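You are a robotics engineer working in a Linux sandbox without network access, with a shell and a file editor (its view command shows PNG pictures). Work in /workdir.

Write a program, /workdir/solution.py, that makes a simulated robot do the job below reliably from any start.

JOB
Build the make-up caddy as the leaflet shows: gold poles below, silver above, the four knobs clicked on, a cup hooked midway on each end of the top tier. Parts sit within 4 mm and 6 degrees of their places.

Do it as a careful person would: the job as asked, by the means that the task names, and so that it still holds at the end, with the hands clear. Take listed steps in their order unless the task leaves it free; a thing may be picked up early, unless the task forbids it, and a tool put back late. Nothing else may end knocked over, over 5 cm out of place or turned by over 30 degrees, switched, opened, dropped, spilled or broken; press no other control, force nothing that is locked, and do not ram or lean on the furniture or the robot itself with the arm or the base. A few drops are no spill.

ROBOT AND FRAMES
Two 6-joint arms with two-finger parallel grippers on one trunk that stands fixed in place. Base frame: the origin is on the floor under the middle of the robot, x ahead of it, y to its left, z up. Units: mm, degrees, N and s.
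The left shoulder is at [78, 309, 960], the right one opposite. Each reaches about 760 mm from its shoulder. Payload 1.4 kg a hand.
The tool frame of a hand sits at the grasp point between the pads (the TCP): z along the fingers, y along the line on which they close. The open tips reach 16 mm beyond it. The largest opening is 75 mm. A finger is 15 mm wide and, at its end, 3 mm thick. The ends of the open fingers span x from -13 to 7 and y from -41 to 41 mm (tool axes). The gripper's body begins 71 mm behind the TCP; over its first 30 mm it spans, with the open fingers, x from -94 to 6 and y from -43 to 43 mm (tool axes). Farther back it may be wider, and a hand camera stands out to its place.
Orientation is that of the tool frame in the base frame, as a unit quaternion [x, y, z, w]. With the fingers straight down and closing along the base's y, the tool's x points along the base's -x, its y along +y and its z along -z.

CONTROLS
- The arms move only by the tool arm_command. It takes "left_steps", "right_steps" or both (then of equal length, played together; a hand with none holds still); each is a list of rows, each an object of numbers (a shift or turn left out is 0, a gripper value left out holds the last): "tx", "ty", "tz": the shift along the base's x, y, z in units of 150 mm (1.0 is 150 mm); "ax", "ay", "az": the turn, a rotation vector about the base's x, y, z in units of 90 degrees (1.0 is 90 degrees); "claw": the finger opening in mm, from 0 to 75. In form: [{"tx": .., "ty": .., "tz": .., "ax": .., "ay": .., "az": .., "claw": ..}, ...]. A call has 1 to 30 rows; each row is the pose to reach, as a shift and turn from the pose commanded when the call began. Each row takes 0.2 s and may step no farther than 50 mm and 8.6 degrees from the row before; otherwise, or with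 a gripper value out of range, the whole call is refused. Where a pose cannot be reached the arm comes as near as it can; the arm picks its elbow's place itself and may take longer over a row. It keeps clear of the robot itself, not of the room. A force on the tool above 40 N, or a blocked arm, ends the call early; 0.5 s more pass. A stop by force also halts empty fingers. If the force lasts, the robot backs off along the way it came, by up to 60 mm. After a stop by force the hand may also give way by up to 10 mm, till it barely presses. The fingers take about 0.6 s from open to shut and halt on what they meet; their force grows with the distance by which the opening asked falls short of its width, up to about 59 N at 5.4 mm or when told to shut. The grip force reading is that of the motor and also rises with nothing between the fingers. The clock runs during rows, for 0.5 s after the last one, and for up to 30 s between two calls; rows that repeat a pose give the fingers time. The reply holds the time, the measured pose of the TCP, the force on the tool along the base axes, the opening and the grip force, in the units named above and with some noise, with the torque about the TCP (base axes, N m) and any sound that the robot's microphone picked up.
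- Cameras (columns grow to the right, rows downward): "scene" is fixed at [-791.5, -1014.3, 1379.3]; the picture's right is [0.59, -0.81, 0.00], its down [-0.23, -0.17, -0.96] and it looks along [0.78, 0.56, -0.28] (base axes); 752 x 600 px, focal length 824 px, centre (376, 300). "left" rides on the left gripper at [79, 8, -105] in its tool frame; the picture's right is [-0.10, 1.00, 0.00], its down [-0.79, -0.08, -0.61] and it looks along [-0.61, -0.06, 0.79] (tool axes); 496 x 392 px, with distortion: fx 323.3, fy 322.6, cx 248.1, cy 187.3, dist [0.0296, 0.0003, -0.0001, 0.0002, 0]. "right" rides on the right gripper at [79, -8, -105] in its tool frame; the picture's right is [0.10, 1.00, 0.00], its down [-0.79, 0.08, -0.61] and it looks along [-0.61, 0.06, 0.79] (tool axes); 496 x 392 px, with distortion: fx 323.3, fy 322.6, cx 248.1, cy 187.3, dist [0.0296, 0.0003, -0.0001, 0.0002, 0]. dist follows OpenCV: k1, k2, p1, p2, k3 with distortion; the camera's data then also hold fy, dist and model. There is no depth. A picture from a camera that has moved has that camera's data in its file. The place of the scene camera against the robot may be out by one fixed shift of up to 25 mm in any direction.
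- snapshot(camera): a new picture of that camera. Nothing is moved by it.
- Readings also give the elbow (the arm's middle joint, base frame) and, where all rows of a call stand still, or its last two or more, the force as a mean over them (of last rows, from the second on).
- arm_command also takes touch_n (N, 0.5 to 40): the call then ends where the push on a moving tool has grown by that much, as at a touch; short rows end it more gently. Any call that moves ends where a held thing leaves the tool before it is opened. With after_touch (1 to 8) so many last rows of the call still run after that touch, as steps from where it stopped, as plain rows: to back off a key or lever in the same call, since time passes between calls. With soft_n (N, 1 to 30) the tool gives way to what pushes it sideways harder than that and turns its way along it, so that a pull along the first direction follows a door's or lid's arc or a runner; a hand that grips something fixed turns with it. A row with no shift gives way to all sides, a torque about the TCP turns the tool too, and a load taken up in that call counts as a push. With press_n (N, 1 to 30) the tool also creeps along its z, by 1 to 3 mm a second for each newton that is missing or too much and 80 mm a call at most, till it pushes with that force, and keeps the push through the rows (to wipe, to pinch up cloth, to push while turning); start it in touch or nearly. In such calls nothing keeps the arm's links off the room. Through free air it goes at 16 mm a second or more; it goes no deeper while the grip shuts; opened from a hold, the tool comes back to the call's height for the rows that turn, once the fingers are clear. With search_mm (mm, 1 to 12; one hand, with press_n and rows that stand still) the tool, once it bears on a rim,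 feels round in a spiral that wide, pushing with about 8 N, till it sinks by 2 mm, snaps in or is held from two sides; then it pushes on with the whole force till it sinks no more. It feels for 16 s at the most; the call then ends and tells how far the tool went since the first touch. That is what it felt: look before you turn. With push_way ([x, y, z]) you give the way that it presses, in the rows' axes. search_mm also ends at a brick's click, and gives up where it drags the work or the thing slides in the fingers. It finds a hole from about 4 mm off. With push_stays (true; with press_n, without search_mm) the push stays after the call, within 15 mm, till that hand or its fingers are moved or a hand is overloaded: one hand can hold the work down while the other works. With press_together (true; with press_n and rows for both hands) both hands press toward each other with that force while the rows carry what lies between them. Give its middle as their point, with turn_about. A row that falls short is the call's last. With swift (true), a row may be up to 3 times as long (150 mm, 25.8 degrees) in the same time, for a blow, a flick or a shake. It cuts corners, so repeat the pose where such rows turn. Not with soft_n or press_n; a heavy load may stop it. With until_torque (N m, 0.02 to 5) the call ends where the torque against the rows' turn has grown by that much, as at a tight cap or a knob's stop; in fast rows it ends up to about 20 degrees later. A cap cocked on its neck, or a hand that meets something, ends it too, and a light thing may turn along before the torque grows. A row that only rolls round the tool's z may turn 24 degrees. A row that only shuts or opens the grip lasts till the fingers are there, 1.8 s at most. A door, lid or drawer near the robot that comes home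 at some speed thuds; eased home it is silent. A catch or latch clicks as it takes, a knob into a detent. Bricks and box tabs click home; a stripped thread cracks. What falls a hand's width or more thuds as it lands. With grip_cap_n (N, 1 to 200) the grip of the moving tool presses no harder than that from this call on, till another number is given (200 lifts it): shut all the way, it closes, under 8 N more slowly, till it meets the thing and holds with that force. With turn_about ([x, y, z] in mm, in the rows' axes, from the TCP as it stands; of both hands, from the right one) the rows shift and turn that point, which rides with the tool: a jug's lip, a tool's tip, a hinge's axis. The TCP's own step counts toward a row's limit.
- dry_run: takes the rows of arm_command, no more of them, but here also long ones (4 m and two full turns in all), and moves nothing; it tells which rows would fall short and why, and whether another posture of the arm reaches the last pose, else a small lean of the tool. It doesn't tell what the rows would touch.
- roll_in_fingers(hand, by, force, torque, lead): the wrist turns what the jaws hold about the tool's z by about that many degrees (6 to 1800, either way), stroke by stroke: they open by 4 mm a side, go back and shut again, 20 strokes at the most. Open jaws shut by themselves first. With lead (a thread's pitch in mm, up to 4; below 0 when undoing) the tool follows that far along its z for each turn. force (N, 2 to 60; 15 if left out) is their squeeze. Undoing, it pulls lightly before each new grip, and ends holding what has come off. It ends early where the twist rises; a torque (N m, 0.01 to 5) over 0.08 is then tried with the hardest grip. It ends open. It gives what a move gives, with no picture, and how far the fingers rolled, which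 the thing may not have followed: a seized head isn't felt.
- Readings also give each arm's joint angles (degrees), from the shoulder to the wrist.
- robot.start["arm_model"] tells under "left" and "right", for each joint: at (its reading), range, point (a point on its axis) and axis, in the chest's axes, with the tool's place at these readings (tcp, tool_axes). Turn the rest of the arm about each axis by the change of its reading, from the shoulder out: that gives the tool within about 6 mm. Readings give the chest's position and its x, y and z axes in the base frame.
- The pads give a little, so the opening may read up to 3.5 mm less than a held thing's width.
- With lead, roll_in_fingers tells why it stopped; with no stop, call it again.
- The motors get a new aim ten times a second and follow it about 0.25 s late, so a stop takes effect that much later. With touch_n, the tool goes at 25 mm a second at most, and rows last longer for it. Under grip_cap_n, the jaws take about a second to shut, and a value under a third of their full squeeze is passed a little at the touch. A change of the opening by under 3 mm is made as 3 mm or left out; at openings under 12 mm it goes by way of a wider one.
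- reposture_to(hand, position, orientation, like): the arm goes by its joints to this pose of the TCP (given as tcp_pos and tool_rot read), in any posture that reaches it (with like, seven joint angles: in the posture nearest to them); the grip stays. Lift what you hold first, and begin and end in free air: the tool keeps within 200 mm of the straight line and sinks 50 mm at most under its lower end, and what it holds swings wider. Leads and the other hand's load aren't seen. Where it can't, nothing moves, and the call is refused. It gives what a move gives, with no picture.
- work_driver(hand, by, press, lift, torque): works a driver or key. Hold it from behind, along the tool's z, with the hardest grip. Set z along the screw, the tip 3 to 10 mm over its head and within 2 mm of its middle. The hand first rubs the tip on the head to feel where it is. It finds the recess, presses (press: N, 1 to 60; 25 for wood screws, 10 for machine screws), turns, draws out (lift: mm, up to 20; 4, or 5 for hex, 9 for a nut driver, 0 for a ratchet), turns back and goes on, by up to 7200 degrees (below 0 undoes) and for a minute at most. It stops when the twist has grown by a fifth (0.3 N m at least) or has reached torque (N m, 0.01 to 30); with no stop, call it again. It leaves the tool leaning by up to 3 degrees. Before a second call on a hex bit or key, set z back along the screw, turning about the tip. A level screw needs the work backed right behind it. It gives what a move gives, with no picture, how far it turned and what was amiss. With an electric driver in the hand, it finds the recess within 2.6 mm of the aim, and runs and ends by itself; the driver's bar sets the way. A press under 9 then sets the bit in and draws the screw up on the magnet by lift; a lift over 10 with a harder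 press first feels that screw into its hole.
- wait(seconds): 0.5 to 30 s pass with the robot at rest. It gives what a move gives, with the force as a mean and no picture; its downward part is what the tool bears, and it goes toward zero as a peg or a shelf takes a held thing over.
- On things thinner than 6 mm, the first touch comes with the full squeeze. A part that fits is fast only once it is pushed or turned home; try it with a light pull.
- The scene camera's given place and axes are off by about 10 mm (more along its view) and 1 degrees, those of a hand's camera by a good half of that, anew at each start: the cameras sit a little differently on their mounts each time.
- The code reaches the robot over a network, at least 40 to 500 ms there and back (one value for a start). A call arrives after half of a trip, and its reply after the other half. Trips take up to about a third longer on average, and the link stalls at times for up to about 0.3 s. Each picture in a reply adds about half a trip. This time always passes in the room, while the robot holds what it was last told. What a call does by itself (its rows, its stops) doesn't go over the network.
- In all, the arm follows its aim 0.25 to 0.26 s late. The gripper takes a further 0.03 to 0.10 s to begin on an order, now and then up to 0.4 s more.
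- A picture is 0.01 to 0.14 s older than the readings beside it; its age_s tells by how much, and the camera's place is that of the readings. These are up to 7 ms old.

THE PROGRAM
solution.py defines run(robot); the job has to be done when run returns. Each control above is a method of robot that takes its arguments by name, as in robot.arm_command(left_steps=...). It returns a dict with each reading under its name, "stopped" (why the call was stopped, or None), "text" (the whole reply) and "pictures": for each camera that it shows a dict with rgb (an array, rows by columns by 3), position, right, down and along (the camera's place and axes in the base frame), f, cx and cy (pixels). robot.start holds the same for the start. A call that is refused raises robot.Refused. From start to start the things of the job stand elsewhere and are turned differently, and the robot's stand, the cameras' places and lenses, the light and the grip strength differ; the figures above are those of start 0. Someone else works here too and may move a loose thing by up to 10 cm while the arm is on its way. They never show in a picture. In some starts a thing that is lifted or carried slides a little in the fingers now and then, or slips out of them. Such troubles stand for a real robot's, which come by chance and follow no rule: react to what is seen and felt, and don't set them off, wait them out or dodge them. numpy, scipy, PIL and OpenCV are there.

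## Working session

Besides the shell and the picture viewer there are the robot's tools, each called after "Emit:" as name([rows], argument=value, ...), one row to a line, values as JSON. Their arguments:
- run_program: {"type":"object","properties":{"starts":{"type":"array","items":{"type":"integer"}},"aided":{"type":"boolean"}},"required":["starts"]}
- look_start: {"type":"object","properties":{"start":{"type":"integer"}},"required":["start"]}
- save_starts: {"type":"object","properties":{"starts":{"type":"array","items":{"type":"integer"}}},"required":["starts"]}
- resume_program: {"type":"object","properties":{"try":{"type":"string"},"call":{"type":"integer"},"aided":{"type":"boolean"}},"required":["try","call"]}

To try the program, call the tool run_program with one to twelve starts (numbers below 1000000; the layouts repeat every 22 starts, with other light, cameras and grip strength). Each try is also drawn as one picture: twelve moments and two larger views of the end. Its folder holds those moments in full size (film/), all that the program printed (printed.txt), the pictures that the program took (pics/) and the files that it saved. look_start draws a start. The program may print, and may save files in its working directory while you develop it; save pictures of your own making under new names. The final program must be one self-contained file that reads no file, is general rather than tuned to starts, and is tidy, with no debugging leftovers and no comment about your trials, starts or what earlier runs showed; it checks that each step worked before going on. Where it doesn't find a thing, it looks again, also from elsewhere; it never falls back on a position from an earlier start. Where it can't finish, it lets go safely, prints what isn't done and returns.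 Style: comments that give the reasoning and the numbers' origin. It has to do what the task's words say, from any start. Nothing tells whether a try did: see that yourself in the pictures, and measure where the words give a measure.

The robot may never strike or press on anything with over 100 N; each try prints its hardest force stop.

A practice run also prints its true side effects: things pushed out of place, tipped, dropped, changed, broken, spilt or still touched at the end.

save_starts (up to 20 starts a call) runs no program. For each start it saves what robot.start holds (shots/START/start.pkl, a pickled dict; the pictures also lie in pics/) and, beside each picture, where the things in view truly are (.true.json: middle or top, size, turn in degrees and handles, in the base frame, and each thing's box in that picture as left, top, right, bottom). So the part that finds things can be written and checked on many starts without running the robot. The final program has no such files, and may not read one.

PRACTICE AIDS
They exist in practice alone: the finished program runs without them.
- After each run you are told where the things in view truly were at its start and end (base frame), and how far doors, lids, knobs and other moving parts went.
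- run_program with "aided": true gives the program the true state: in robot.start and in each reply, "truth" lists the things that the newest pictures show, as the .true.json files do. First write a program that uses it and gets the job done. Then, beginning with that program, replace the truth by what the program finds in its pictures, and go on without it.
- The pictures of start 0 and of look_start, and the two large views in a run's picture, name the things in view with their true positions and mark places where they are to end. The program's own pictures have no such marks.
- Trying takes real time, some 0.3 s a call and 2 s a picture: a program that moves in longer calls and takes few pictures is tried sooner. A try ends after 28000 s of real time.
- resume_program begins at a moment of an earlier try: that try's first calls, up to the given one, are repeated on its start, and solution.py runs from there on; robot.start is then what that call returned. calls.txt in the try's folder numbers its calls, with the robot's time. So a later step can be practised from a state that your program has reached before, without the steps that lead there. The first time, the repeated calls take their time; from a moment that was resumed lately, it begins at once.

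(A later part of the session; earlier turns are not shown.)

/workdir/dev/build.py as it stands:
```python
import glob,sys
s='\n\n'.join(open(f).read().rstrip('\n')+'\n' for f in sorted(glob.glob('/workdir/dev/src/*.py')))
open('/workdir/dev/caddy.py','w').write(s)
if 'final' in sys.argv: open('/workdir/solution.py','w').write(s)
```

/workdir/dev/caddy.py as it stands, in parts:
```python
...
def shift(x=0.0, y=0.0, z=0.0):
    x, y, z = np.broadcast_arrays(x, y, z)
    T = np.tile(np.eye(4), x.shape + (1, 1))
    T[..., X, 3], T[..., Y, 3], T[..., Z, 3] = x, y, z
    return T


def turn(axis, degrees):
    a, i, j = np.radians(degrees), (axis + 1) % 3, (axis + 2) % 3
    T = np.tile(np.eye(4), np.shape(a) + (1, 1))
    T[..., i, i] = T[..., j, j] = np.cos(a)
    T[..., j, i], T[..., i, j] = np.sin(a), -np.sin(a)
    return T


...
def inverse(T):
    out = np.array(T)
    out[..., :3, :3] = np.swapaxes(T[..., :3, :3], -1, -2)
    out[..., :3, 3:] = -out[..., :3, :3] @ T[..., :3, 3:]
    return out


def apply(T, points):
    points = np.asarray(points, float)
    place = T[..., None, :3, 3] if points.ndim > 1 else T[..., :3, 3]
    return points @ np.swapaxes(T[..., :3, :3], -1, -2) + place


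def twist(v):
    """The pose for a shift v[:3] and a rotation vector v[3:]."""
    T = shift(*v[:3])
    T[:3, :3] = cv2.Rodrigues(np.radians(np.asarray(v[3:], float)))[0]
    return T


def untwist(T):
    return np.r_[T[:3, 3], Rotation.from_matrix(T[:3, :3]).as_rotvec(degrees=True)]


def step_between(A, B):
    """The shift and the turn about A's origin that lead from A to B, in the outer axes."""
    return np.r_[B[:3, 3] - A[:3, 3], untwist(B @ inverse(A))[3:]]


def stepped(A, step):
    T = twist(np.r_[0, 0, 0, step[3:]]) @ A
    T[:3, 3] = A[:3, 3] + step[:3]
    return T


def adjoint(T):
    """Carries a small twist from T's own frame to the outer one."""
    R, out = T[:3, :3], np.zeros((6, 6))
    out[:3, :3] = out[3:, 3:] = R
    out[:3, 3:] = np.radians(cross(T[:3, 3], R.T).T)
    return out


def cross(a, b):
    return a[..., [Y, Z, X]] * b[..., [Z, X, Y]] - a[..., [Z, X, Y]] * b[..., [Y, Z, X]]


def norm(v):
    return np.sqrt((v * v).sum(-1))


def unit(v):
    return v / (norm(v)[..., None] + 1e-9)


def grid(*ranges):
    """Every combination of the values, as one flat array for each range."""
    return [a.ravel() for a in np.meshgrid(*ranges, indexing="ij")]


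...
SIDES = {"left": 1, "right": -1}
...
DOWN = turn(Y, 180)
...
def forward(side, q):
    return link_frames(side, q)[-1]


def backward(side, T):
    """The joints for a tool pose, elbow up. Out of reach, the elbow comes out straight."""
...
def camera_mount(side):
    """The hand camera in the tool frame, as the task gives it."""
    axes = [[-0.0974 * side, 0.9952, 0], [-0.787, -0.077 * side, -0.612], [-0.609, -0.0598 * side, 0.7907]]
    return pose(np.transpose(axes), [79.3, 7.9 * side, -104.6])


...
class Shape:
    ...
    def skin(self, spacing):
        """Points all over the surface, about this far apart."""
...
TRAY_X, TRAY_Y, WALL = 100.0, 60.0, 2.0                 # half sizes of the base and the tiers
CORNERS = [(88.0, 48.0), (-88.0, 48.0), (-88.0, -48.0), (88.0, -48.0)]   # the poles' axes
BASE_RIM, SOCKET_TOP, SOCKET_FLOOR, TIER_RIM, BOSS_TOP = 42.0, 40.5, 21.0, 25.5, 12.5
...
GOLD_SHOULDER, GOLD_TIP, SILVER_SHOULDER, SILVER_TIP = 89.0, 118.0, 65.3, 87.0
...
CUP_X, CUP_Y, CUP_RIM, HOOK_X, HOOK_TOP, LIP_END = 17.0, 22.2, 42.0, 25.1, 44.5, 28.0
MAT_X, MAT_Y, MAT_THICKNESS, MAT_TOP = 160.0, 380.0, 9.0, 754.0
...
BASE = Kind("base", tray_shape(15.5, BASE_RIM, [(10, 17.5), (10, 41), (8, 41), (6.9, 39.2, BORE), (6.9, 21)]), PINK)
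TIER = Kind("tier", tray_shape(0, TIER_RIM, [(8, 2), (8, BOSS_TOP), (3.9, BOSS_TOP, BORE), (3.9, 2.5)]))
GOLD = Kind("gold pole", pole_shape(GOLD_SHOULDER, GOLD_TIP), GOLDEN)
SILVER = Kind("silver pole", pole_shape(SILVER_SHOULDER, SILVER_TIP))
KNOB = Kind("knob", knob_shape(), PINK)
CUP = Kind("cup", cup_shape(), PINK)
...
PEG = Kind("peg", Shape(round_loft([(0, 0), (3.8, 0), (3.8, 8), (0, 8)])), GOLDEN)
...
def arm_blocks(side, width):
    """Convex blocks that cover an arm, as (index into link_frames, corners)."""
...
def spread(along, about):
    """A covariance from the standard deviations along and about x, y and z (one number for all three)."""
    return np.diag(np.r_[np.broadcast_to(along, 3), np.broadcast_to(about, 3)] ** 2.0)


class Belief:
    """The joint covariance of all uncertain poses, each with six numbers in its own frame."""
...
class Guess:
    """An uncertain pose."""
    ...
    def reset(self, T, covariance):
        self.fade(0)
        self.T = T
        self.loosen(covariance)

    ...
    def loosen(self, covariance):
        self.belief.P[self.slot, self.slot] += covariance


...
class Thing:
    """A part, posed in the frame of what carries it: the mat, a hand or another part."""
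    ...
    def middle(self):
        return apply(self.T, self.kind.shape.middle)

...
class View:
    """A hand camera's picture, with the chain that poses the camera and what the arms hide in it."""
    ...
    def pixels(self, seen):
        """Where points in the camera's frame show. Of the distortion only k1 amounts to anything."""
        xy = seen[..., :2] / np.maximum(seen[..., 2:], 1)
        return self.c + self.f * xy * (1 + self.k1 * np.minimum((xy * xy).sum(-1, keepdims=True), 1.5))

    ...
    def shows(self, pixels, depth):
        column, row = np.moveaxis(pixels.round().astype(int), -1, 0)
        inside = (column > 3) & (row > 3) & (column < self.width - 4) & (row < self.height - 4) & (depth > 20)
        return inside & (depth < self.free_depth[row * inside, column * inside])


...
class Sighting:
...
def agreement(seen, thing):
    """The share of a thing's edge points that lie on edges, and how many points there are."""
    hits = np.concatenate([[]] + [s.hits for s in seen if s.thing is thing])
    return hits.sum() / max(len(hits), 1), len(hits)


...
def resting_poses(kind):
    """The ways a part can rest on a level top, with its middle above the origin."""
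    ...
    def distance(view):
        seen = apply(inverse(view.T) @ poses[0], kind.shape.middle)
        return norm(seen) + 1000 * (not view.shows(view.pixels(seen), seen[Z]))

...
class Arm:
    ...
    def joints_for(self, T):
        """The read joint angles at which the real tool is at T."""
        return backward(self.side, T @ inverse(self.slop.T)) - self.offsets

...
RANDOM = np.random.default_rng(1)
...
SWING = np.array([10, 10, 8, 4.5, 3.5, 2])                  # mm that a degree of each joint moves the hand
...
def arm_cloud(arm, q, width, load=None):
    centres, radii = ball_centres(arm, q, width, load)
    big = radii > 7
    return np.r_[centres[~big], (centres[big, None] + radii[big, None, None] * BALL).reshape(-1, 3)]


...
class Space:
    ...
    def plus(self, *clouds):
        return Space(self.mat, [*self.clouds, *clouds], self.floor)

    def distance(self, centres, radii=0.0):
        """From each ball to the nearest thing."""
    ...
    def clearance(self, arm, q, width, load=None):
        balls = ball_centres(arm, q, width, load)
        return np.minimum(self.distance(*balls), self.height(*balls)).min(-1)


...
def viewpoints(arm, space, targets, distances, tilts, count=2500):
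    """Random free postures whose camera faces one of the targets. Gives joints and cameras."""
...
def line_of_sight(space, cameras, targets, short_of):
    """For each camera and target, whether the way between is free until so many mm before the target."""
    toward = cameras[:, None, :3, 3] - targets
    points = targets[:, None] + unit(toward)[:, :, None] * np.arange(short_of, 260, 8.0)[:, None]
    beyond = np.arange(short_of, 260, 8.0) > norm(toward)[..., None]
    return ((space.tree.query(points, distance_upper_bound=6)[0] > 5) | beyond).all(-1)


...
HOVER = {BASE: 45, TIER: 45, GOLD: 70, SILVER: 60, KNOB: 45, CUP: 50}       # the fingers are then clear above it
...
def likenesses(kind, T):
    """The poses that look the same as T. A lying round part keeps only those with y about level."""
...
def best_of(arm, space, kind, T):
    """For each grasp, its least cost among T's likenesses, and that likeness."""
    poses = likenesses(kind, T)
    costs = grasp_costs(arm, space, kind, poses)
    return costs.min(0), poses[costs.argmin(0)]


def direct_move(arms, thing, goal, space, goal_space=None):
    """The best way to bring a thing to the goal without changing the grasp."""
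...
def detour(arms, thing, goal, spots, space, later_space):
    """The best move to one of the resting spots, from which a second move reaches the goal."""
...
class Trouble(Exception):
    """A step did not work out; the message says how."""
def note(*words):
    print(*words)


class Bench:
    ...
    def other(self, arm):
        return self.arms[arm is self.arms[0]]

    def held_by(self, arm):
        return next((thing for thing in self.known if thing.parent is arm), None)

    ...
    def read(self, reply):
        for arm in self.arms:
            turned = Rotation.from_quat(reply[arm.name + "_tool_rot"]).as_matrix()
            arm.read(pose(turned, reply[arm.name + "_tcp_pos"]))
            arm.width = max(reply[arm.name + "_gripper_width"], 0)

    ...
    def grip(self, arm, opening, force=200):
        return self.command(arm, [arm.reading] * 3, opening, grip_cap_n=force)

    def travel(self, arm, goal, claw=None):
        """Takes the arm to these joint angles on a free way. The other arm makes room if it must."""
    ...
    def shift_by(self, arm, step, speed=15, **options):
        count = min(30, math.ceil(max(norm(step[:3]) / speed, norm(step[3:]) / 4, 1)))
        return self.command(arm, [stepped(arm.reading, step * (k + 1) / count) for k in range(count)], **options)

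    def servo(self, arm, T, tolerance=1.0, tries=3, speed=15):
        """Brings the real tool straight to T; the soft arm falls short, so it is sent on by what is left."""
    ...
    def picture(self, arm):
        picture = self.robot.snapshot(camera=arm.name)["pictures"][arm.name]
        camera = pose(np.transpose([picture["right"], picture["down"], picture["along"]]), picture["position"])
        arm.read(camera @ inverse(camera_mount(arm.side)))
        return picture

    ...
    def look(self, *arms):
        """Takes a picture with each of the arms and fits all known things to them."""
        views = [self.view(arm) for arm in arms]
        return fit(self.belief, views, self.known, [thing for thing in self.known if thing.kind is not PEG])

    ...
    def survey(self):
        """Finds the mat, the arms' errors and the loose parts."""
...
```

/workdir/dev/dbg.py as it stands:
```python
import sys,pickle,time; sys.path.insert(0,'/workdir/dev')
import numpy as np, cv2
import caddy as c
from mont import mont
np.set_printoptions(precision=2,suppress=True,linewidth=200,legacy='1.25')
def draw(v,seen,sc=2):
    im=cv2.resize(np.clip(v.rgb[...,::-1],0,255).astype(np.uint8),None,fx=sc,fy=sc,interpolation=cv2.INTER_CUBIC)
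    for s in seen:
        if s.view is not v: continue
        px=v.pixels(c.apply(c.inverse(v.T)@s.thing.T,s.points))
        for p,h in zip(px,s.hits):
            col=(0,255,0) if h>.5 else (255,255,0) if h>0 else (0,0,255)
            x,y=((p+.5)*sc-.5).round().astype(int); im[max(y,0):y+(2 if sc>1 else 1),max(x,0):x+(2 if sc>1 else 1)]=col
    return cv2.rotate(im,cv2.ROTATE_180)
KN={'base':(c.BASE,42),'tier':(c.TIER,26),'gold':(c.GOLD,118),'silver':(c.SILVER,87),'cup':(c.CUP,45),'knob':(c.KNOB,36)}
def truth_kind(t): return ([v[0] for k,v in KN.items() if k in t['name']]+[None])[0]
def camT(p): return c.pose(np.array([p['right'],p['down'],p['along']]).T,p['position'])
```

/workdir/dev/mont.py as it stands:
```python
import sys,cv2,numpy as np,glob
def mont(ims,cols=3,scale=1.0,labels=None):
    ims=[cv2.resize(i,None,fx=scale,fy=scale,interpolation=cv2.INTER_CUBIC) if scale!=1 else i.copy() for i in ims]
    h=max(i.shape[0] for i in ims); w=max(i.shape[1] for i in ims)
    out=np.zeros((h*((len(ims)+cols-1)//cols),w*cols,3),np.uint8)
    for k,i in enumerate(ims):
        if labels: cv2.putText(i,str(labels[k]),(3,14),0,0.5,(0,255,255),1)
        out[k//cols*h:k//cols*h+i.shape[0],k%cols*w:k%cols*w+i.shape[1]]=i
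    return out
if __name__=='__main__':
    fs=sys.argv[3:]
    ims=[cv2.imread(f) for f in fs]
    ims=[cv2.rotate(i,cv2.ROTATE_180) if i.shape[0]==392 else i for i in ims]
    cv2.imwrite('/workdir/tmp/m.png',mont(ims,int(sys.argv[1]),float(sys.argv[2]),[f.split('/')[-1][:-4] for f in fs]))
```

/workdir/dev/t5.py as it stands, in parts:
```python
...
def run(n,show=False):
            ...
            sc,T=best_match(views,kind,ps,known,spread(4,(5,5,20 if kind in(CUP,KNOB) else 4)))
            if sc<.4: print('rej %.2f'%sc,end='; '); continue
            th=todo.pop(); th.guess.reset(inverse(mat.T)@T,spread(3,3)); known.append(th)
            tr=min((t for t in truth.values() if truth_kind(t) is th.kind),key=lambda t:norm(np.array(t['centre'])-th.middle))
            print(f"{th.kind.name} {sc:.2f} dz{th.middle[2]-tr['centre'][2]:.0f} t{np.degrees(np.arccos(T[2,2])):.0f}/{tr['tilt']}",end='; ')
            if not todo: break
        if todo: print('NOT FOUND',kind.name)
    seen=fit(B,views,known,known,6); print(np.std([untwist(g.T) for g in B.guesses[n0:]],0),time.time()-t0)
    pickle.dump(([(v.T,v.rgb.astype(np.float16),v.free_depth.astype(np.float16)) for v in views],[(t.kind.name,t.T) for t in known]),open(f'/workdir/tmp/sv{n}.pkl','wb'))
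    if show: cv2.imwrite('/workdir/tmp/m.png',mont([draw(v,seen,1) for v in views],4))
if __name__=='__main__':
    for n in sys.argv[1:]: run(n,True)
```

```bash
cd /workdir/dev; cat > src/90_job.py <<'E'
# -------------------------------------------------------------------------------------- the job

# A place in the caddy: the part's kind, which earlier place carries it (None: the base), its pose
# on that carrier, and how far it slides from first touch to home.
Place = collections.namedtuple("Place", "name kind carrier T depth")


def caddy_places():
    """In the leaflet's order. The base will stand with its +y side away from the robot; the corners
    on that side come first, as the near poles would be in the way of the hand."""
    places = []
    for level, kind, carrier, foot, depth, rise, pin in (
            ("lower", GOLD, None, SOCKET_FLOOR, SOCKET_TOP - SOCKET_FLOOR, GOLD_SHOULDER, GOLD_TIP - GOLD_SHOULDER),
            ("upper", SILVER, "lower tier", BOSS_TOP, GOLD_TIP - GOLD_SHOULDER - BOSS_TOP, SILVER_SHOULDER,
             SILVER_TIP - SILVER_SHOULDER)):
        places += [Place(f"{kind.name} {k + 1}", kind, carrier, shift(*xy, foot), depth) for k, xy in enumerate(CORNERS)]
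        places.append(Place(f"{level} tier", TIER, carrier, shift(z=foot + rise), pin))
    places += [Place(f"knob {k + 1}", KNOB, "upper tier", shift(*xy, BOSS_TOP), SILVER_TIP - SILVER_SHOULDER - BOSS_TOP)
               for k, xy in enumerate(CORNERS)]
    places += [Place(f"cup {k + 1}", CUP, "upper tier", turn(Z, yaw) @ shift(-TRAY_X - CUP_X - 1.5, 0, TIER_RIM - CUP_RIM),
                     CUP_RIM - LIP_END) for k, yaw in enumerate((0, 180))]
    return {place.name: place for place in places}


PLACES = caddy_places()


def pose_in_caddy(place):
    return place.T if place.carrier is None else pose_in_caddy(PLACES[place.carrier]) @ place.T


def nearest_likeness(kind, T, wanted):
    """The likeness of T that is turned most nearly like `wanted`."""
    if kind in (GOLD, SILVER, KNOB):
        M = inverse(T) @ wanted
        return T @ turn(Z, math.degrees(math.atan2(M[Y, X] - M[X, Y], M[X, X] + M[Y, Y])))
    return max(likenesses(kind, T), key=lambda L: np.trace(L[:3, :3].T @ wanted[:3, :3]))


class Builder(Bench):
    def __init__(self, robot):
        super().__init__(robot)
        self.base = next(part for part in self.parts if part.kind is BASE)
        self.filled = {None: self.base}         # place name -> the part in it
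        self.site = None

    def loose(self, kind=None):
        return [part for part in self.parts if part in self.known and part not in self.filled.values()
                and kind in (None, part.kind)]

    def caddy_cloud(self, site):
        """Points on the finished caddy, were it to stand at the site."""
        return np.concatenate([apply(site, BASE.skin)] + [apply(site @ pose_in_caddy(place), place.kind.skin)
                                                           for place in PLACES.values()])[::2]

    # ---------------------------------------------------------------------------------- handling

    def pick(self, move):
        arm, thing = move.arm, move.thing
        hover = HOVER[thing.kind]

        def tool(height):
            return shift(z=height) @ nearest_likeness(thing.kind, thing.T, move.start) @ move.grasp.T

        self.travel(arm, arm.joints_for(tool(hover)), move.grasp.opening)
        thing.guess.loosen(spread(1, 1))
        for height in (22, 0):
            seen = self.look(arm)
            note("  pick", thing.kind.name, agreement(seen, thing), step_between(arm.T, tool(0)))
            if height:
                self.servo(arm, tool(height), 1.5, 2)
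        self.servo(arm, tool(0), 0.8, 3, 10)
        note("  at", step_between(arm.T, tool(0)))
        self.grip(arm, 0, 20 if move.grasp.opening > 50 else 200)
        held = inverse(arm.T) @ nearest_likeness(thing.kind, thing.T, move.start)
        held[Y, 3] -= (held @ move.grasp.T)[Y, 3]           # the jaws have centred it
        to_part = adjoint(inverse(held) @ shift(z=8))
        thing.parent = arm
        thing.guess.reset(held, to_part @ spread((1.5, 0.5, 1.5), (1.5, 3, 1.5)) @ to_part.T)
        note("  width", arm.width)
        self.servo(arm, shift(z=hover) @ arm.T, 3, 2, 12)
        seen = self.look(arm)
        note("  held", agreement(seen, thing), untwist(thing.guess.T @ move.grasp.T), arm.width)

    def release(self, arm, parent, opening, covariance):
        thing = self.held_by(arm)
        T = inverse(parent.T) @ thing.T
        self.grip(arm, opening)
        thing.parent = parent
        thing.guess.reset(T, covariance)
        self.servo(arm, shift(z=HOVER[thing.kind]) @ arm.T, 3, 2, 12)

    def set_down(self, move):
        arm, thing = move.arm, move.thing

        def tool(height):
            return shift(z=height) @ move.goal @ inverse(thing.guess.T)

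        self.travel(arm, arm.joints_for(tool(HOVER[thing.kind])))
        thing.guess.loosen(spread(0.5, 1))
        self.look(arm)
        self.servo(arm, tool(8), 1.5, 2)
        self.look(arm)
        self.servo(arm, tool(-1), 1, 1, 5)
        note("  down", step_between(thing.T, move.goal))
        self.release(arm, self.mat, move.grasp.opening, spread(3, 3))
        seen = self.look(arm)
        note("  rests", agreement(seen, thing), step_between(thing.T, move.goal))

    def watch(self, watcher, worker, move, place):
        """Sends the watcher to where it sees the joint from the side, clear of the worker's way down."""
        tool = move.goal @ inverse(move.thing.guess.T)
        ends = [worker.joints_for(shift(z=height) @ tool) for height in (0, HOVER[place.kind])]
        clouds = [arm_cloud(worker, q, move.grasp.opening, self.load(worker)) for q in ends]
        big = place.kind is TIER
        target = apply(move.goal, [[0, 0, 15 if big else place.depth + (25 if place.kind is CUP else 4)]])
        space = self.space(around=worker).plus(*clouds)
        q, cameras = viewpoints(watcher, space, target, (230, 330) if big else (150, 260), (-5, 50))
        q, cameras = np.r_[q, [watcher.q]], np.r_[cameras, [watcher.T @ watcher.mount.T]]
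        seen = apply(inverse(cameras), target)[:, 0]
        toward, own = cameras[:, :3, 3] - target, (tool @ worker.mount.T)[:3, 3] - target[0]
        crossing = abs(cross(unit(toward * [1, 1, 0]), unit(own * [1, 1, 0]))[:, Z])
        merit = (crossing - norm(toward) / 300 - abs(unit(toward)[:, Z] - 0.5) - norm((q - watcher.q) * SWING) / 4000
                 - 2 * ~line_of_sight(self.space().plus(arm_cloud(worker, ends[0], worker.width)), cameras, target, 16)[:, 0]
                 - 9 * ~watcher.lens.shows(watcher.lens.pixels(seen), seen[:, Z]) - 2 * (abs(unit(seen)[:, X]) > 0.3))
        merit[-1] += 0.1 - 9 * (space.clearance(watcher, watcher.q, watcher.width) < 15)
        note("  watch", merit.max(), len(q), toward[merit.argmax()])
        if merit.argmax() < len(q) - 1:
            self.travel(watcher, q[merit.argmax()], 75)

    def insert(self, move, place):
        arm, thing, carrier = move.arm, move.thing, self.filled[place.carrier]
        watcher = self.other(arm)

        def goal():
            return nearest_likeness(place.kind, carrier.T @ place.T, move.goal)

        def tool(height):
            return shift(z=height) @ goal() @ inverse(thing.guess.T)

        def miss():
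            return step_between(goal(), nearest_likeness(place.kind, thing.T, goal()))

        self.watch(watcher, arm, move, place)
        self.base.guess.loosen(spread((1, 1, 0.1), (0.1, 0.1, 0.7)))
        self.look(watcher)
        self.travel(arm, arm.joints_for(tool(max(HOVER[thing.kind], place.depth + 18))))
        thing.guess.loosen(spread(1, 1.5))
        for gap in (None, 12, 3, 3):
            if gap:
                self.servo(arm, tool(place.depth + gap), 0.5 if gap < 5 else 1.5, 3 if gap < 5 else 2, 10)
            seen = self.look(arm, watcher)
            note("  gap", gap, miss(), agreement(seen, thing), agreement(seen, carrier))
            if gap == 3 and norm(miss()[:2]) < 0.7:
                break
        sent, top = 0, thing.T[Z, 3]
        while sent < place.depth + 3 + (22 if place.kind is KNOB else 8):
            step = step_between(arm.reading, forward(arm.side, arm.joints_for(tool(miss()[Z]))))
            step[Z] = -5
            sent += 5
            stopped = self.shift_by(arm, step, 3)
            note("  push", sent, top - thing.T[Z, 3], miss(), stopped)
        self.base.guess.loosen(spread((1, 1, 0.1), (0.1, 0.1, 0.7)))
        thing.guess.loosen(spread(1, 1.5))
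        seen = self.look(arm, watcher)
        note("  pressed", miss(), agreement(seen, thing), agreement(seen, carrier))
        self.shift_by(arm, np.r_[0, 0, max(0, sent - (top - thing.T[Z, 3]) - 3), 0, 0, 0], 5)
        self.release(arm, carrier, move.grasp.opening, spread(1.5, 2))
        self.base.guess.loosen(spread((1, 1, 0.1), (0.1, 0.1, 0.7)))
        seen = self.look(arm, watcher)
        note("  seated", miss(), agreement(seen, thing), agreement(seen, carrier))
        self.filled[place.name] = thing

    # ---------------------------------------------------------------------------------- planning

    def resting_spots(self, thing, space, count=90):
        """Free places on the mat within reach, the roomiest of many random ones."""
        kind, rest = thing.kind, resting_poses(thing.kind)[thing.kind in (GOLD, SILVER)]
        x, y, yaw = (RANDOM.uniform(-limit, limit, 1500) for limit in (MAT_X, MAT_Y, 180))
        spots = self.mat.T @ shift(x, y) @ turn(Z, yaw) @ rest
        spots = spots[spots[:, X, 3] < 620]
        points = apply(spots, kind.skin[::len(kind.skin) // 60])
        on_mat = (abs(apply(inverse(self.mat.T), points)[..., :2]) < [MAT_X - 3, MAT_Y - 3]).all((1, 2))
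        room = space.distance(points[on_mat], 15.0).min(1) + 15
        return spots[on_mat][room > 10][np.argsort(-room[room > 10], kind="stable")[:count]]

    def fetch(self, things, goal, aside=False):
        """Picks up the handiest of the things in a grasp that reaches the goal, if need be after
        putting it down somewhere to take it anew. With `aside` it only makes such a stop."""
        for _ in range(4):
            moves = [direct_move(self.arms, thing, goal, self.space(without=thing)) for thing in things]
            move = min(moves, key=lambda m: (m.cost, norm(m.thing.middle - goal[:3, 3])))
            note(" direct", [m.cost for m in moves], move.arm.name)
            if move.cost < 6 and not aside:
                self.pick(move)
                return move
            space = self.space(without=move.thing)
            later = space if move.thing is self.base else space.plus(self.caddy_cloud(self.site))
            stop = detour(self.arms, move.thing, goal, self.resting_spots(move.thing, later), space,
                          space if move.thing.kind is not KNOB else later)
            note(" detour", stop.cost, stop.arm.name, stop.goal[:3, 3])
            if move.cost < stop.cost - 1 and not aside:
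                self.pick(move)
                return move
            if stop.cost == np.inf:
                break
            self.pick(stop)
            self.set_down(stop)
            if aside:
                return None
            things = [move.thing]
        raise Trouble(f"no grasp brings the {things[0].kind.name} to its place")

    def choose_site(self):
        """Where the caddy is to stand: across the robot's front, near enough for both arms, its feet
        on the mat, clear of poles, pegs and tiers, and with few small parts to clear away."""
        x, y = grid(np.arange(-100, 100, 5), np.arange(-60, 61, 5))
        sites = self.mat.T @ shift(x, y) @ turn(Z, -90)
        costs = abs(sites[:, X, 3] - 430) / 40 + abs(sites[:, Y, 3]) / 40
        feet = np.array([[x, y, 4] for x, y in CORNERS])
        for thing in self.known[1:]:
            points = apply(inverse(sites), apply(thing.T, thing.kind.skin[::len(thing.kind.skin) // 40 + 1]))
            if thing.kind is PEG:
                costs += 20 * (norm(points[:, :, None] - feet).min((1, 2)) < 14)
            elif thing is not self.base:
                gap = norm(np.maximum(abs(points[..., :2]) - [TRAY_X, TRAY_Y], 0)).min(1)
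                costs += 0.4 * (gap < 40) if thing.kind in (KNOB, CUP) else 20 * (gap < 8) + np.exp(-gap / 15)
        self.site = sites[costs.argmin()]
        note("site", self.site[:3, 3], costs.min())

    def prepare(self):
        """Clears the site, and brings forward what the caddy would put out of reach."""
        self.choose_site()
        caddy = self.caddy_cloud(self.site)
        for thing in self.loose(CUP) + self.loose(KNOB):
            space = self.space(without=thing).plus(caddy)
            under = cKDTree(caddy[:, :2]).query(thing.middle[:2])[0] < 15 + thing.kind.shape.radius and (
                cKDTree(apply(self.site, BASE.skin)[:, :2]).query(thing.middle[:2])[0] < 15 + thing.kind.shape.radius)
            cost = min(best_of(arm, space, thing.kind, thing.T)[0].min() for arm in self.arms)
            note("prepare", thing.kind.name, thing.middle, under, cost)
            if under or cost > 3:
                place = min((p for p in PLACES.values() if p.kind is thing.kind),
                            key=lambda p: norm((self.site @ pose_in_caddy(p))[:3, 3] - thing.middle))
                self.fetch([thing], self.site @ pose_in_caddy(place), aside=True)

    def set_base(self):
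        self.set_down(self.fetch([self.base], self.site))

    def fill(self, place):
        note("==", place.name)
        self.insert(self.fetch(self.loose(place.kind), self.filled[place.carrier].T @ place.T), place)
E
python3 build.py
cat > runner.py <<'E'
"""dev runner: logs, overlays, checkpoints"""
import os; os.environ['OMP_NUM_THREADS']='1'; os.environ['OPENBLAS_NUM_THREADS']='1'
import sys,pickle,time,traceback,shutil,importlib.util
import numpy as np, cv2
cv2.setNumThreads(1)
sys.path.insert(0,'/workdir/dev')
import caddy as c
from dbg import draw,mont,truth_kind
def fmt(w):
    if isinstance(w,(float,np.floating)): return '%.2f'%w
    if isinstance(w,np.ndarray): return '['+' '.join('%.1f'%x for x in w.ravel())+']'
    if isinstance(w,(list,tuple)): return '('+' '.join(fmt(x) for x in w)+')'
    return str(w)
class Proxy:
    def __init__(s,robot,calls=0):
        s.r=robot; s.start=robot.start; s.Refused=robot.Refused; s.calls=calls; s.t=robot.start.get('time_s',0); s.truth=None; s.cl=open('calls.log','w',buffering=1); s.last=robot.start
    def __getattr__(s,name):
        def f(**k):
            r=getattr(s.r,name)(**k); s.calls+=1; s.t=r.get('time_s',s.t); s.truth=r.get('truth',s.truth)
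            if name!='snapshot':
                s.last=r; h='left' if 'left_steps' in k or k.get('hand')=='left' else 'right'; rows=k.get(h+'_steps',[{}])
                print(s.calls,s.t,name,h,len(rows),fmt(np.array([rows[-1].get(a,0)*(150 if a[0]=='t' else 90) for a in('tx','ty','tz','ax','ay','az')])),rows[-1].get('claw',''),{a:b for a,b in k.items() if 'steps' not in a} or '',r.get(h+'_tcp_pos'),'F',r.get(h+'_ft_force'),'w',r.get(h+'_gripper_width'),r.get(h+'_grasp_force'),r.get('stopped') or '',[l for l in r['text'].split('\n') if 'sound' in l.lower() or 'heard' in l.lower()] or '',file=s.cl)
                if r.get('stopped') or any('sound' in a for a in r): print(r['text'][:1500],file=open('stops.log','a'))
            return r
        return f
KINDS={k.name:k for k in vars(c).values() if isinstance(k,c.Kind)}
class P(pickle.Pickler):
    def persistent_id(s,o):
        if isinstance(o,c.Kind): return o.name
        if isinstance(o,Proxy): return 'robot'
class U(pickle.Unpickler):
    def persistent_load(s,n): return s.robot if n=='robot' else KINDS[n]
def load(path,robot=None):
    u=U(open(path,'rb')); u.robot=robot; return u.load()
def setup(robot,resume=None):
    calls=int(resume.split('_')[-1][:-4]) if resume else 0
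    R=Proxy(robot,calls); log=open('log.txt','w',buffering=1); os.makedirs('ov',exist_ok=True); os.makedirs('ck',exist_ok=True)
    c.note=lambda *w: print('%d %.0f'%(R.calls,R.t),*map(fmt,w),file=log)
    shutil.copy('/workdir/dev/caddy.py','caddy_used.py')
    fit=c.fit
    def fit2(belief,views,things,wanted,*a,**k):
        seen=fit(belief,views,things,wanted,*a,**k)
        if belief is b.belief and len(views)<=3:
            cv2.imwrite('ov/%04d.jpg'%R.calls,mont([draw(v,seen,2) for v in views],len(views)),[1,88])
        return seen
    c.fit=fit2
    b=load(resume,R) if resume else c.Builder(R)
    return b,R
def checkpoint(b,R,name):
    P(open('ck/%s_%d.pkl'%(name.replace(' ',''),R.calls),'wb')).dump(b)
E
cat > ../solution.py <<'E'
import sys; sys.path.insert(0,'/workdir/dev')
from runner import *
def run(robot):
    b,R=setup(robot)
    try:
        b.survey(); checkpoint(b,R,'survey'); c.note('cpu',time.process_time())
        for h in (0,1): R.snapshot(camera='scene')
    except Exception:
        c.note(traceback.format_exc()); print(traceback.format_exc()[-600:])
E
cat > fake.py <<'E'
"""kinematic stand-in for planning tests: no pictures, things stay as believed"""
from runner import *
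from caddy import *
import caddy
class Fake:
    Refused=ValueError
    def __init__(s):
        s.T={h:shift(270,440*d,985)@DOWN for h,d in SIDES.items()}; s.w={h:75 for h in SIDES}; s.t=0; s.start=s.reply()
    def reply(s):
        r=dict(stopped=None,text='',time_s=s.t)
        for h,T in s.T.items(): r.update({h+'_tcp_pos':T[:3,3],h+'_tool_rot':Rotation.from_matrix(T[:3,:3]).as_quat(),h+'_gripper_width':s.w[h]})
        return r
    def arm_command(s,left_steps=None,right_steps=None,**k):
        for h,rows in (('left',left_steps),('right',right_steps)):
            if rows:
                assert len(rows)<=30
                T0=P0=s.T[h]
                for r in rows:
                    T=stepped(T0,np.array([r[a] for a in('tx','ty','tz','ax','ay','az')])*[150,150,150,90,90,90]); d=step_between(P0,T); P0=T
                    assert norm(d[:3])<=50 and norm(d[3:])<=8.6,d
                    s.w[h]=r.get('claw',s.w[h])
                s.T[h]=T; s.t+=.9+.2*len(rows)
        return s.reply()
def builder(n):
    F=Fake(); b=Builder(F); vs,th=pickle.load(open(f'/workdir/tmp/sv{n}.pkl','rb')); b.mat.guess.T=th[0][1]; b.floor=745
    for k,T in th[13:]:
        t=next(p for p in b.parts if p.kind.name==k and p not in b.known); t.guess.T=inverse(b.mat.T)@T; b.known.append(t)
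        if k in('knob','cup'): t.guess.T[2,3]+=max(0,-9.0*(abs(t.guess.T[:2,3])>[160,380]).any()-apply(t.guess.T,t.kind.skin)[:,2].min())
    for a in b.arms: a.lens=View(dict(rgb=np.zeros((392,496,3),np.float32),f=323.3,fy=322.6,cx=248.1,cy=187.3,dist=[.03]),np.float32(1),[a.mount],[x for l,x in arm_blocks(a.side,75) if l==6])
    b.look=lambda *a:[]
    return b,F
if __name__=='__main__':
  for n in sys.argv[1:]:
    b,F=builder(n); print('#',n,b.mat.T[:2,3].round())
    caddy.note=lambda *w: (w[0].strip() in('site','prepare','direct','detour','==','watch')) and print(*map(fmt,w),end='\n' if w[0] in('site','  watch') else ' ')
    def rel(arm,parent,opening,cov,r=b.release):
        t=b.held_by(arm); r(arm,parent,opening,cov)
        if parent is not b.mat: t.guess.T=nearest_likeness(t.kind,cur.T,t.guess.T)
        else: t.guess.T[2,3]+=1
    b.release=rel
    try:
        b.prepare(); b.set_base()
        for cur in PLACES.values():
            if b.loose(cur.kind): b.fill(cur)
    except Trouble as e: print('TROUBLE',e)
    print('time',F.t,'cpu',time.process_time())
E
OMP_NUM_THREADS=1 python3 fake.py 3
```

```text
# 3 [507.  63.]
site [430.4 7.8 755.1] 0.74
prepare cup [633.5 139.5 777.4] False 0.02 prepare cup [463.6 -162.5 777.6] False 1.72 prepare knob [386.1 -15.9 765.2] True inf  direct (1.18) left  detour 1.27 left [493.1 388.9 762.7] prepare knob [406.8 452.2 756.5] False inf  direct (inf) left  detour inf left [494.3 243.7 762.7] TROUBLE no grasp brings the knob to its place
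time 21.299999999999997 cpu 4.49838528
```

Emit:
run_program(starts=[0,2])

```text
start 0: the program ran to its end; ended at 98 s after 44 calls; force stops 0; side effects: none; picture: runs/007_start0/film.png
truly, at the start (base frame, mm): pink caddy base middle [559.0, -17.0, 775.0], turned 168.0 degrees; white caddy tier middle [675.0, 277.0, 767.0], turned 86.0 degrees; white caddy tier middle [636.0, -297.0, 767.0], turned 81.0 degrees; long gold pole middle [430.0, 310.0, 813.0], turned -91.0 degrees; short silver pole middle [412.0, -380.0, 797.0], turned -91.0 degrees; long gold pole middle [429.0, 258.0, 813.0], turned -91.0 degrees; short silver pole middle [414.0, -328.0, 797.0], turned -91.0 degrees; long gold pole middle [427.0, 206.0, 813.0], turned -91.0 degrees; short silver pole middle [415.0, -276.0, 797.0], turned -91.0 degrees; long gold pole middle [426.0, 154.0, 813.0], turned -91.0 degrees; short silver pole middle [416.0, -224.0, 797.0], turned -91.0 degrees; pink hanging cup middle [526.0, 196.0, 776.0], turned -162.0 degrees; pink hanging cup middle [512.0, -258.0, 776.0], turned -131.0 degrees; pink ball knob middle [476.0, 131.0, 764.0], turned 63.0 degrees; pink ball knob middle [538.0, 128.0, 764.0], turned 119.0 degrees; pink ball knob middle [526.0, -200.0, 764.0], turned -10.0 degrees
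truly, at the end (base frame, mm): pink caddy base middle [559.0, -17.0, 775.0], turned 168.0 degrees; white caddy tier middle [675.0, 277.0, 767.0], turned 86.0 degrees; white caddy tier middle [636.0, -297.0, 767.0], turned 81.0 degrees; long gold pole middle [430.0, 310.0, 813.0], turned -91.0 degrees; short silver pole middle [412.0, -380.0, 797.0], turned -91.0 degrees; long gold pole middle [429.0, 258.0, 813.0], turned -91.0 degrees; short silver pole middle [414.0, -328.0, 797.0], turned -91.0 degrees; long gold pole middle [427.0, 206.0, 813.0], turned -91.0 degrees; short silver pole middle [415.0, -276.0, 797.0], turned -91.0 degrees; long gold pole middle [426.0, 154.0, 813.0], turned -91.0 degrees; short silver pole middle [416.0, -224.0, 797.0], turned -91.0 degrees; pink hanging cup middle [526.0, 196.0, 776.0], turned -162.0 degrees; pink hanging cup middle [512.0, -258.0, 776.0], turned -131.0 degrees; pink ball knob middle [476.0, 131.0, 764.0], turned 63.0 degrees; pink ball knob middle [538.0, 128.0, 764.0], turned 119.0 degrees; pink ball knob middle [526.0, -200.0, 764.0], turned -10.0 degrees

start 2: the program ran to its end; ended at 63 s after 43 calls; force stops 0; side effects: none; picture: runs/007_start2/film.png
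truly, at the start (base frame, mm): pink caddy base middle [507.0, 22.0, 771.0], turned -179.0 degrees; white caddy tier middle [500.0, 259.0, 767.0], turned -91.0 degrees; white caddy tier middle [532.0, -325.0, 767.0], turned 89.0 degrees; short silver pole middle [289.0, -347.0, 797.0], turned -91.0 degrees; long gold pole middle [301.0, 291.0, 813.0], turned -91.0 degrees; short silver pole middle [290.0, -295.0, 797.0], turned -91.0 degrees; long gold pole middle [300.0, 239.0, 813.0], turned -91.0 degrees; short silver pole middle [291.0, -243.0, 797.0], turned -91.0 degrees; long gold pole middle [299.0, 187.0, 813.0], turned -91.0 degrees; short silver pole middle [292.0, -191.0, 797.0], turned -91.0 degrees; pink hanging cup middle [214.0, 240.0, 764.0], turned 71.0 degrees; pink hanging cup middle [355.0, -349.0, 776.0], turned 75.0 degrees; pink ball knob middle [364.0, 441.0, 755.0], turned -87.0 degrees; pink ball knob middle [382.0, 161.0, 764.0], turned 132.0 degrees; pink ball knob middle [607.0, -159.0, 755.0], turned 113.0 degrees; pink ball knob middle [360.0, -106.0, 764.0], turned 137.0 degrees
truly, at the end (base frame, mm): pink caddy base middle [507.0, 22.0, 771.0], turned -179.0 degrees; white caddy tier middle [500.0, 259.0, 767.0], turned -91.0 degrees; white caddy tier middle [532.0, -325.0, 767.0], turned 89.0 degrees; long gold pole middle [302.0, 343.0, 813.0], turned -91.0 degrees; short silver pole middle [289.0, -347.0, 797.0], turned -91.0 degrees; long gold pole middle [301.0, 291.0, 813.0], turned -91.0 degrees; short silver pole middle [290.0, -295.0, 797.0], turned -91.0 degrees; long gold pole middle [300.0, 239.0, 813.0], turned -91.0 degrees; short silver pole middle [291.0, -243.0, 797.0], turned -91.0 degrees; long gold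 pole middle [299.0, 187.0, 813.0], turned -91.0 degrees; short silver pole middle [292.0, -191.0, 797.0], turned -91.0 degrees; pink hanging cup middle [214.0, 240.0, 764.0], turned 71.0 degrees; pink hanging cup middle [355.0, -349.0, 776.0], turned 75.0 degrees; pink ball knob middle [364.0, 441.0, 755.0], turned -87.0 degrees; pink ball knob middle [382.0, 161.0, 764.0], turned 132.0 degrees; pink ball knob middle [607.0, -159.0, 755.0], turned 113.0 degrees
addy.py", line 1355, in find
    fit(self.belief, closer, self.known, [t for t in self.known if t.kind is not PEG], 8)
    ~~~^^^^^^^^^^^^^^^^^^^^^^^^^^^^^^^^^^^^^^^^^^^^^^^^^^^^^^^^^^^^^^^^^^^^^^^^^^^^^^^^^^
  File "/workdir/dev/runner.py", line 44, in fit2
    cv2.imwrite('ov/%04d.jpg'%R.calls,mont([draw(v,seen,2) for v in views],len(views)),[1,88])
                                      ~~~~^^^^^^^^^^^^^^^^^^^^^^^^^^^^^^^^^^^^^^^^^^^^
  File "/workdir/dev/mont.py", line 4, in mont
    h=max(i.shape[0] for i in ims); w=max(i.shape[1] for i in ims)
ValueError: max() iterable argument is empty
```

```bash
cd /workdir/runs; cut -c1-170 007_start0/log.txt; head -12 007_start2/log.txt | cut -c1-170; head -5 007_start0/calls.txt;  grep -c . 007_start0/calls.txt; cd ../dev; python3 mont.py 6 .55 $(ls ../runs/007_start2/pics/*.png | sed -n 5,22p)
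```

```text
3 4 fingers left ((1.00 106) (0.98 103))
5 7 fingers left ((0.94 117) (0.84 136))
8 13 fingers right ((0.91 116) (0.96 112))
10 16 fingers right ((0.88 119) (0.93 129))
42 78 mat [526.3 -52.4 752.9 0.0 0.1 -3.0] (0.64 1473) ([-1.6 0.0 -0.4 1.1 -0.2 -3.2] [-1.3 0.0 0.7 3.7 -0.2 4.1])
42 78 find base 0.64 [548.6 -34.1 753.8]
42 78 find tier 0.80 [673.1 258.4 753.3]
42 78 find tier 0.74 [617.6 -315.0 754.4]
42 78 find cup 0.72 [493.3 -268.8 754.1]
42 78 find cup 0.72 [521.6 187.3 754.9]
42 78 find knob 0.69 [479.4 -161.1 761.7]
42 78 find knob 0.68 [524.5 129.5 762.4]
42 78 find knob 0.68 [529.2 -217.8 761.8]
42 78 find knob 0.68 [479.8 134.5 761.7]
42 78 cpu 20.01
3 4 fingers left ((0.99 103) (0.99 105))
5 6 fingers left ((0.98 125) (0.90 129))
8 11 fingers right ((0.91 113) (0.99 116))
10 13 fingers right ((0.77 125) (0.93 114))
43 62 mat [422.5 -13.7 754.1 -0.1 0.1 -1.9] (0.59 1422) ([-0.7 -0.0 -1.0 -3.1 -0.4 4.4] [-1.0 -0.3 -1.0 -0.8 -0.8 -0.8])
43 62 find base 0.80 [517.5 11.5 749.7]
43 62 find tier 0.88 [515.4 249.6 753.1]
43 62 find tier 0.86 [541.4 -334.3 753.0]
43 62 find cup 0.69 [367.3 -358.4 755.4]
43 62 find cup 0.64 [252.4 227.7 762.8]
43 62 find knob 0.64 [359.2 -101.8 763.0]
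43 62 find knob 0.65 [385.7 166.1 762.0]
1 2.4 s arm_command
2 4.3 s arm_command
3 4.8 s snapshot
4 7.2 s arm_command
5 7.8 s snapshot
44
```

View /workdir/tmp/m.png

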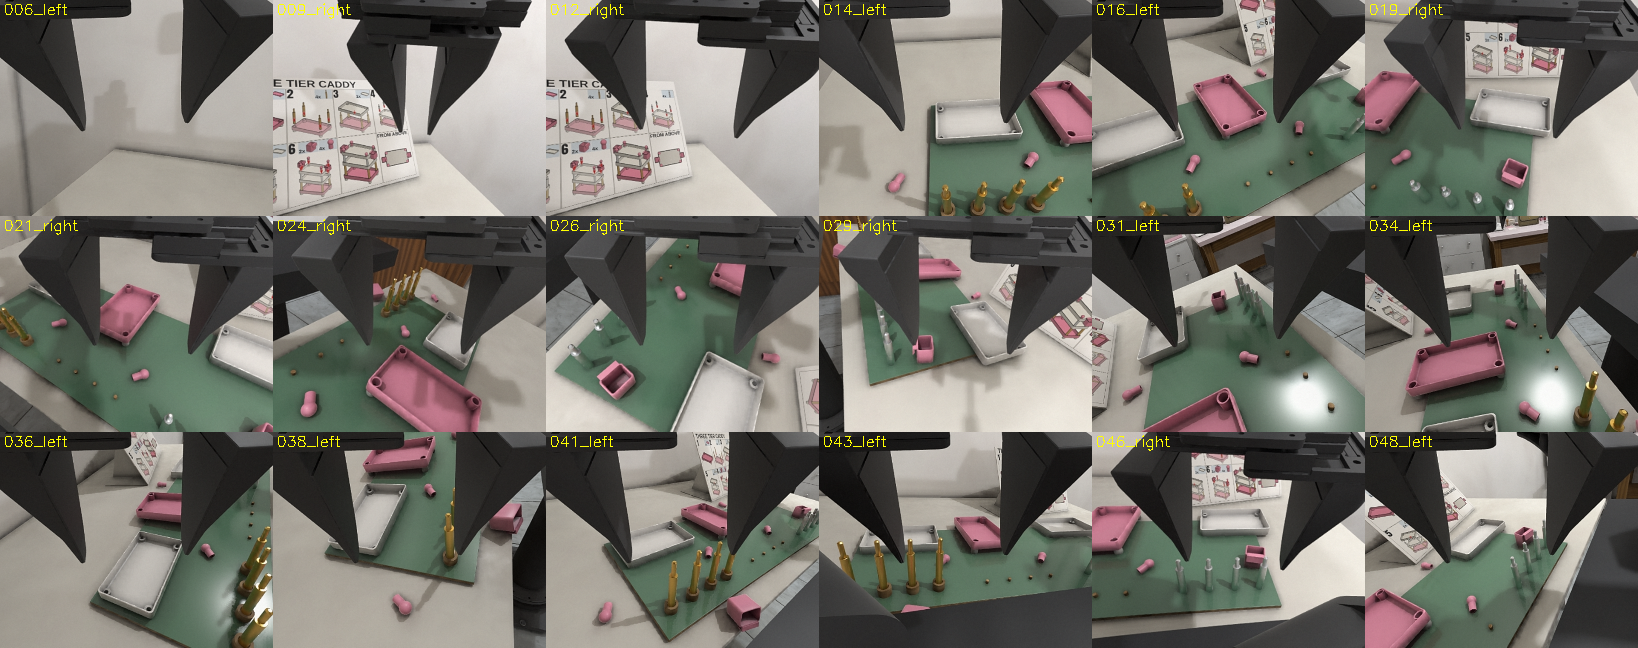

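```bash
cd /workdir/dev; cat > t7.py <<'E'
from dbg import *
from caddy import *
from t6 import load
from scipy.optimize import least_squares
L=pickle.load(open('/workdir/tmp/layouts.pkl','rb')); D=[]
for n in (1,2,3,6,7,8,10,11,16,17):
    B,views,th=load(n); log=[p for p in pickle.load(open(f'/workdir/runs/006_start{n}/log.pkl','rb')) if p['tag'].startswith('survey')]
    A=[];Bt=[]
    for t in th:
        if t.kind in(GOLD,SILVER,TIER):
            tr=min((x for x in L[n] if truth_kind(x) is t.kind),key=lambda x:norm(np.array(x['centre'])-t.middle)); A.append(t.middle); Bt.append(tr['centre'])
    x=least_squares(lambda x:(apply(twist([x[0],x[1],0,0,0,x[2]]),A)-Bt)[:,:2].ravel(),np.zeros(3)); G=twist([x.x[0],x.x[1],0,0,0,x.x[2]]); print(n,x.x,np.std(x.fun))
    poses={t:t.T for t in th}
    for h,s in SIDES.items():
        d=[]
        for v,p in zip(views,log):
            if p['cam']==h:
                B2=Belief(); g=Guess(B2,v.T,spread(5,1)); v.chain=[g]; T2=[Thing(B2,t.kind,None,t.T,spread(0,0)) for t in th]; fit(B2,[v],T2,T2,4)
                d.append((backward(s,camT(p)@inverse(camera_mount(s))),G@g.T,np.linalg.cholesky(np.linalg.inv(B2.P[:6,:6]*4+spread(.15,.02))).T,np.trace(B2.P[:3,:3])))
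        D.append((n,s,d))
pickle.dump(D,open('/workdir/tmp/cams.pkl','wb'))
E
OMP_NUM_THREADS=1 python3 t7.py; cat > t8.py <<'E'
from dbg import *
from caddy import *
from scipy.optimize import least_squares
D=pickle.load(open('/workdir/tmp/cams.pkl','rb'))
for mode in ('off','lash'):
  R=[];XX=[]
  for n,s,d in D:
    Q=np.array([a[0] for a in d]); sg=np.sign(np.diff(np.r_[[backward(s,shift(270,450*s,985)@DOWN)],Q],axis=0))
    def res(x,raw=False):
        q=Q+x[:6]+(sg*x[12:18] if mode=='lash' else 0)
        C=forward(s,q)@camera_mount(s)@twist(x[6:12]); e=np.array([untwist(inverse(a[1])@T) for a,T in zip(d,C)])
        if raw: return np.array([step_between(a[1]@shift(z=150),T@shift(z=150)) for a,T in zip(d,C) if a[3]<.5]).reshape(-1,6)
        W=spread(1,.2)
        return np.r_[np.ravel([np.linalg.cholesky(np.linalg.inv(np.linalg.inv(a[2].T@a[2])+W*.3)).T@y for a,y in zip(d,e)]),x[:6]/3,x[6:9]/6,x[9:12]/.45,x[12:]/.3]
    x=least_squares(res,np.zeros(18),loss='soft_l1').x; R.append(res(x,1)); XX.append(x)
    if mode=='off': print(n,s,x[:6],R[-1].std(0))
  print(mode,np.concatenate(R).std(0),np.mean(XX,0)[[0,1,2,3,4,5,12,13,14,15,16,17]],np.std(XX,0)[:6])
E
OMP_NUM_THREADS=1 python3 t8.py
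```

```text
1 [-1.72  0.58  0.65] 0.454465496166417
2 [-12.21   2.03   0.76] 0.16507480410000994
3 [-3.39 -0.08 -0.67] 0.41575439188664165
6 [-4.5   1.39  0.71] 0.34799473226409433
7 [16.08  2.42 -1.37] 0.3521281322061204
8 [-2.43  0.46  1.03] 0.8542715759559798
10 [5.44 1.73 0.27] 0.4815509818366602
11 [ 3.37 -0.58  0.56] 0.251812243738529
16 [ 3.8  -0.16  1.93] 0.5087526346206813
17 [-12.47  -1.47   0.87] 0.5258501941407306
1 1 [-0.26 -0.65  0.9  -1.8   0.14 -0.43] [0.86 1.69 1.19 0.28 0.04 0.  ]
1 -1 [ 0.65  0.31  0.05 -0.04 -1.61 -0.3 ] [nan nan nan nan nan nan]
2 1 [ 0.19 -2.17  2.78 -4.7  -0.39  4.42] [2.11 3.85 1.86 0.08 0.1  0.09]
2 -1 [ 0.16 -1.1   0.86 -1.82 -0.55 -1.09] [0. 0. 0. 0. 0. 0.]
3 1 [-0.04  0.23  0.34 -0.39 -0.04 -0.46] [nan nan nan nan nan nan]
3 -1 [-0.4  -1.15  1.24 -2.03  0.52 -2.26] [nan nan nan nan nan nan]
6 1 [ 0.42 -0.92  0.73 -1.9  -2.08 -0.79] [0.93 1.66 1.02 0.15 0.02 0.04]
6 -1 [ 0.55 -0.17  0.   -0.31 -1.35  0.57] [nan nan nan nan nan nan]
7 1 [ 0.44  2.45  1.03  2.17 -0.31  2.12] [0. 0. 0. 0. 0. 0.]
7 -1 [ 0.38  0.74  1.3  -0.11 -1.53 -0.96] [nan nan nan nan nan nan]
8 1 [-0.69 -1.19  1.85 -3.    2.3   3.63] [0.51 1.69 0.65 0.08 0.05 0.  ]
8 -1 [ 0.17  0.86  0.04  0.26 -1.08 -2.05] [0. 0. 0. 0. 0. 0.]
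10 1 [-0.08  0.34  0.36 -0.07 -0.04 -1.31] [0.15 1.13 0.62 0.17 0.1  0.01]
10 -1 [ 0.35  0.63  0.75 -0.26 -0.8   2.45] [0. 0. 0. 0. 0. 0.]
11 1 [-0.36  0.17  0.07 -0.   -0.15 -3.59] [0.03 0.82 0.09 0.19 0.02 0.14]
11 -1 [ 0.01  1.28 -0.01  0.6  -0.93 -2.31] [0. 0. 0. 0. 0. 0.]
16 1 [-0.34 -0.67  0.22 -1.25  0.46  0.  ] [0. 0. 0. 0. 0. 0.]
16 -1 [-0.11  1.54  1.69  0.27  0.03  2.01] [nan nan nan nan nan nan]
17 1 [-0.27 -2.31  2.4  -4.07  0.14 -0.59] [0.04 4.25 0.4  0.22 0.02 0.06]
17 -1 [ 0.74 -0.85  1.37 -2.28 -1.83 -0.8 ] [nan nan nan nan nan nan]
off [1.43 3.23 1.12 0.18 0.12 0.1 ] [ 0.08 -0.13  0.9  -1.04 -0.45 -0.09  0.    0.    0.    0.    0.    0.  ] [0.38 1.19 0.8  1.62 0.98 2.01]
lash [1.53 2.93 0.96 0.17 0.06 0.1 ] [ 0.05 -0.23  0.44 -0.42 -0.43 -0.06  0.01 -0.01 -0.07 -0.04 -0.15 -0.01] [0.4  1.24 1.14 1.88 0.97 2.02]
numpy/_core/_methods.py:222: RuntimeWarning: Degrees of freedom <= 0 for slice
  ret = _var(a, axis=axis, dtype=dtype, out=out, ddof=ddof,
numpy/_core/_methods.py:180: RuntimeWarning: invalid value encountered in divide
  arrmean = um.true_divide(arrmean, div, out=arrmean,
numpy/_core/_methods.py:211: RuntimeWarning: invalid value encountered in divide
  ret = um.true_divide(
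```

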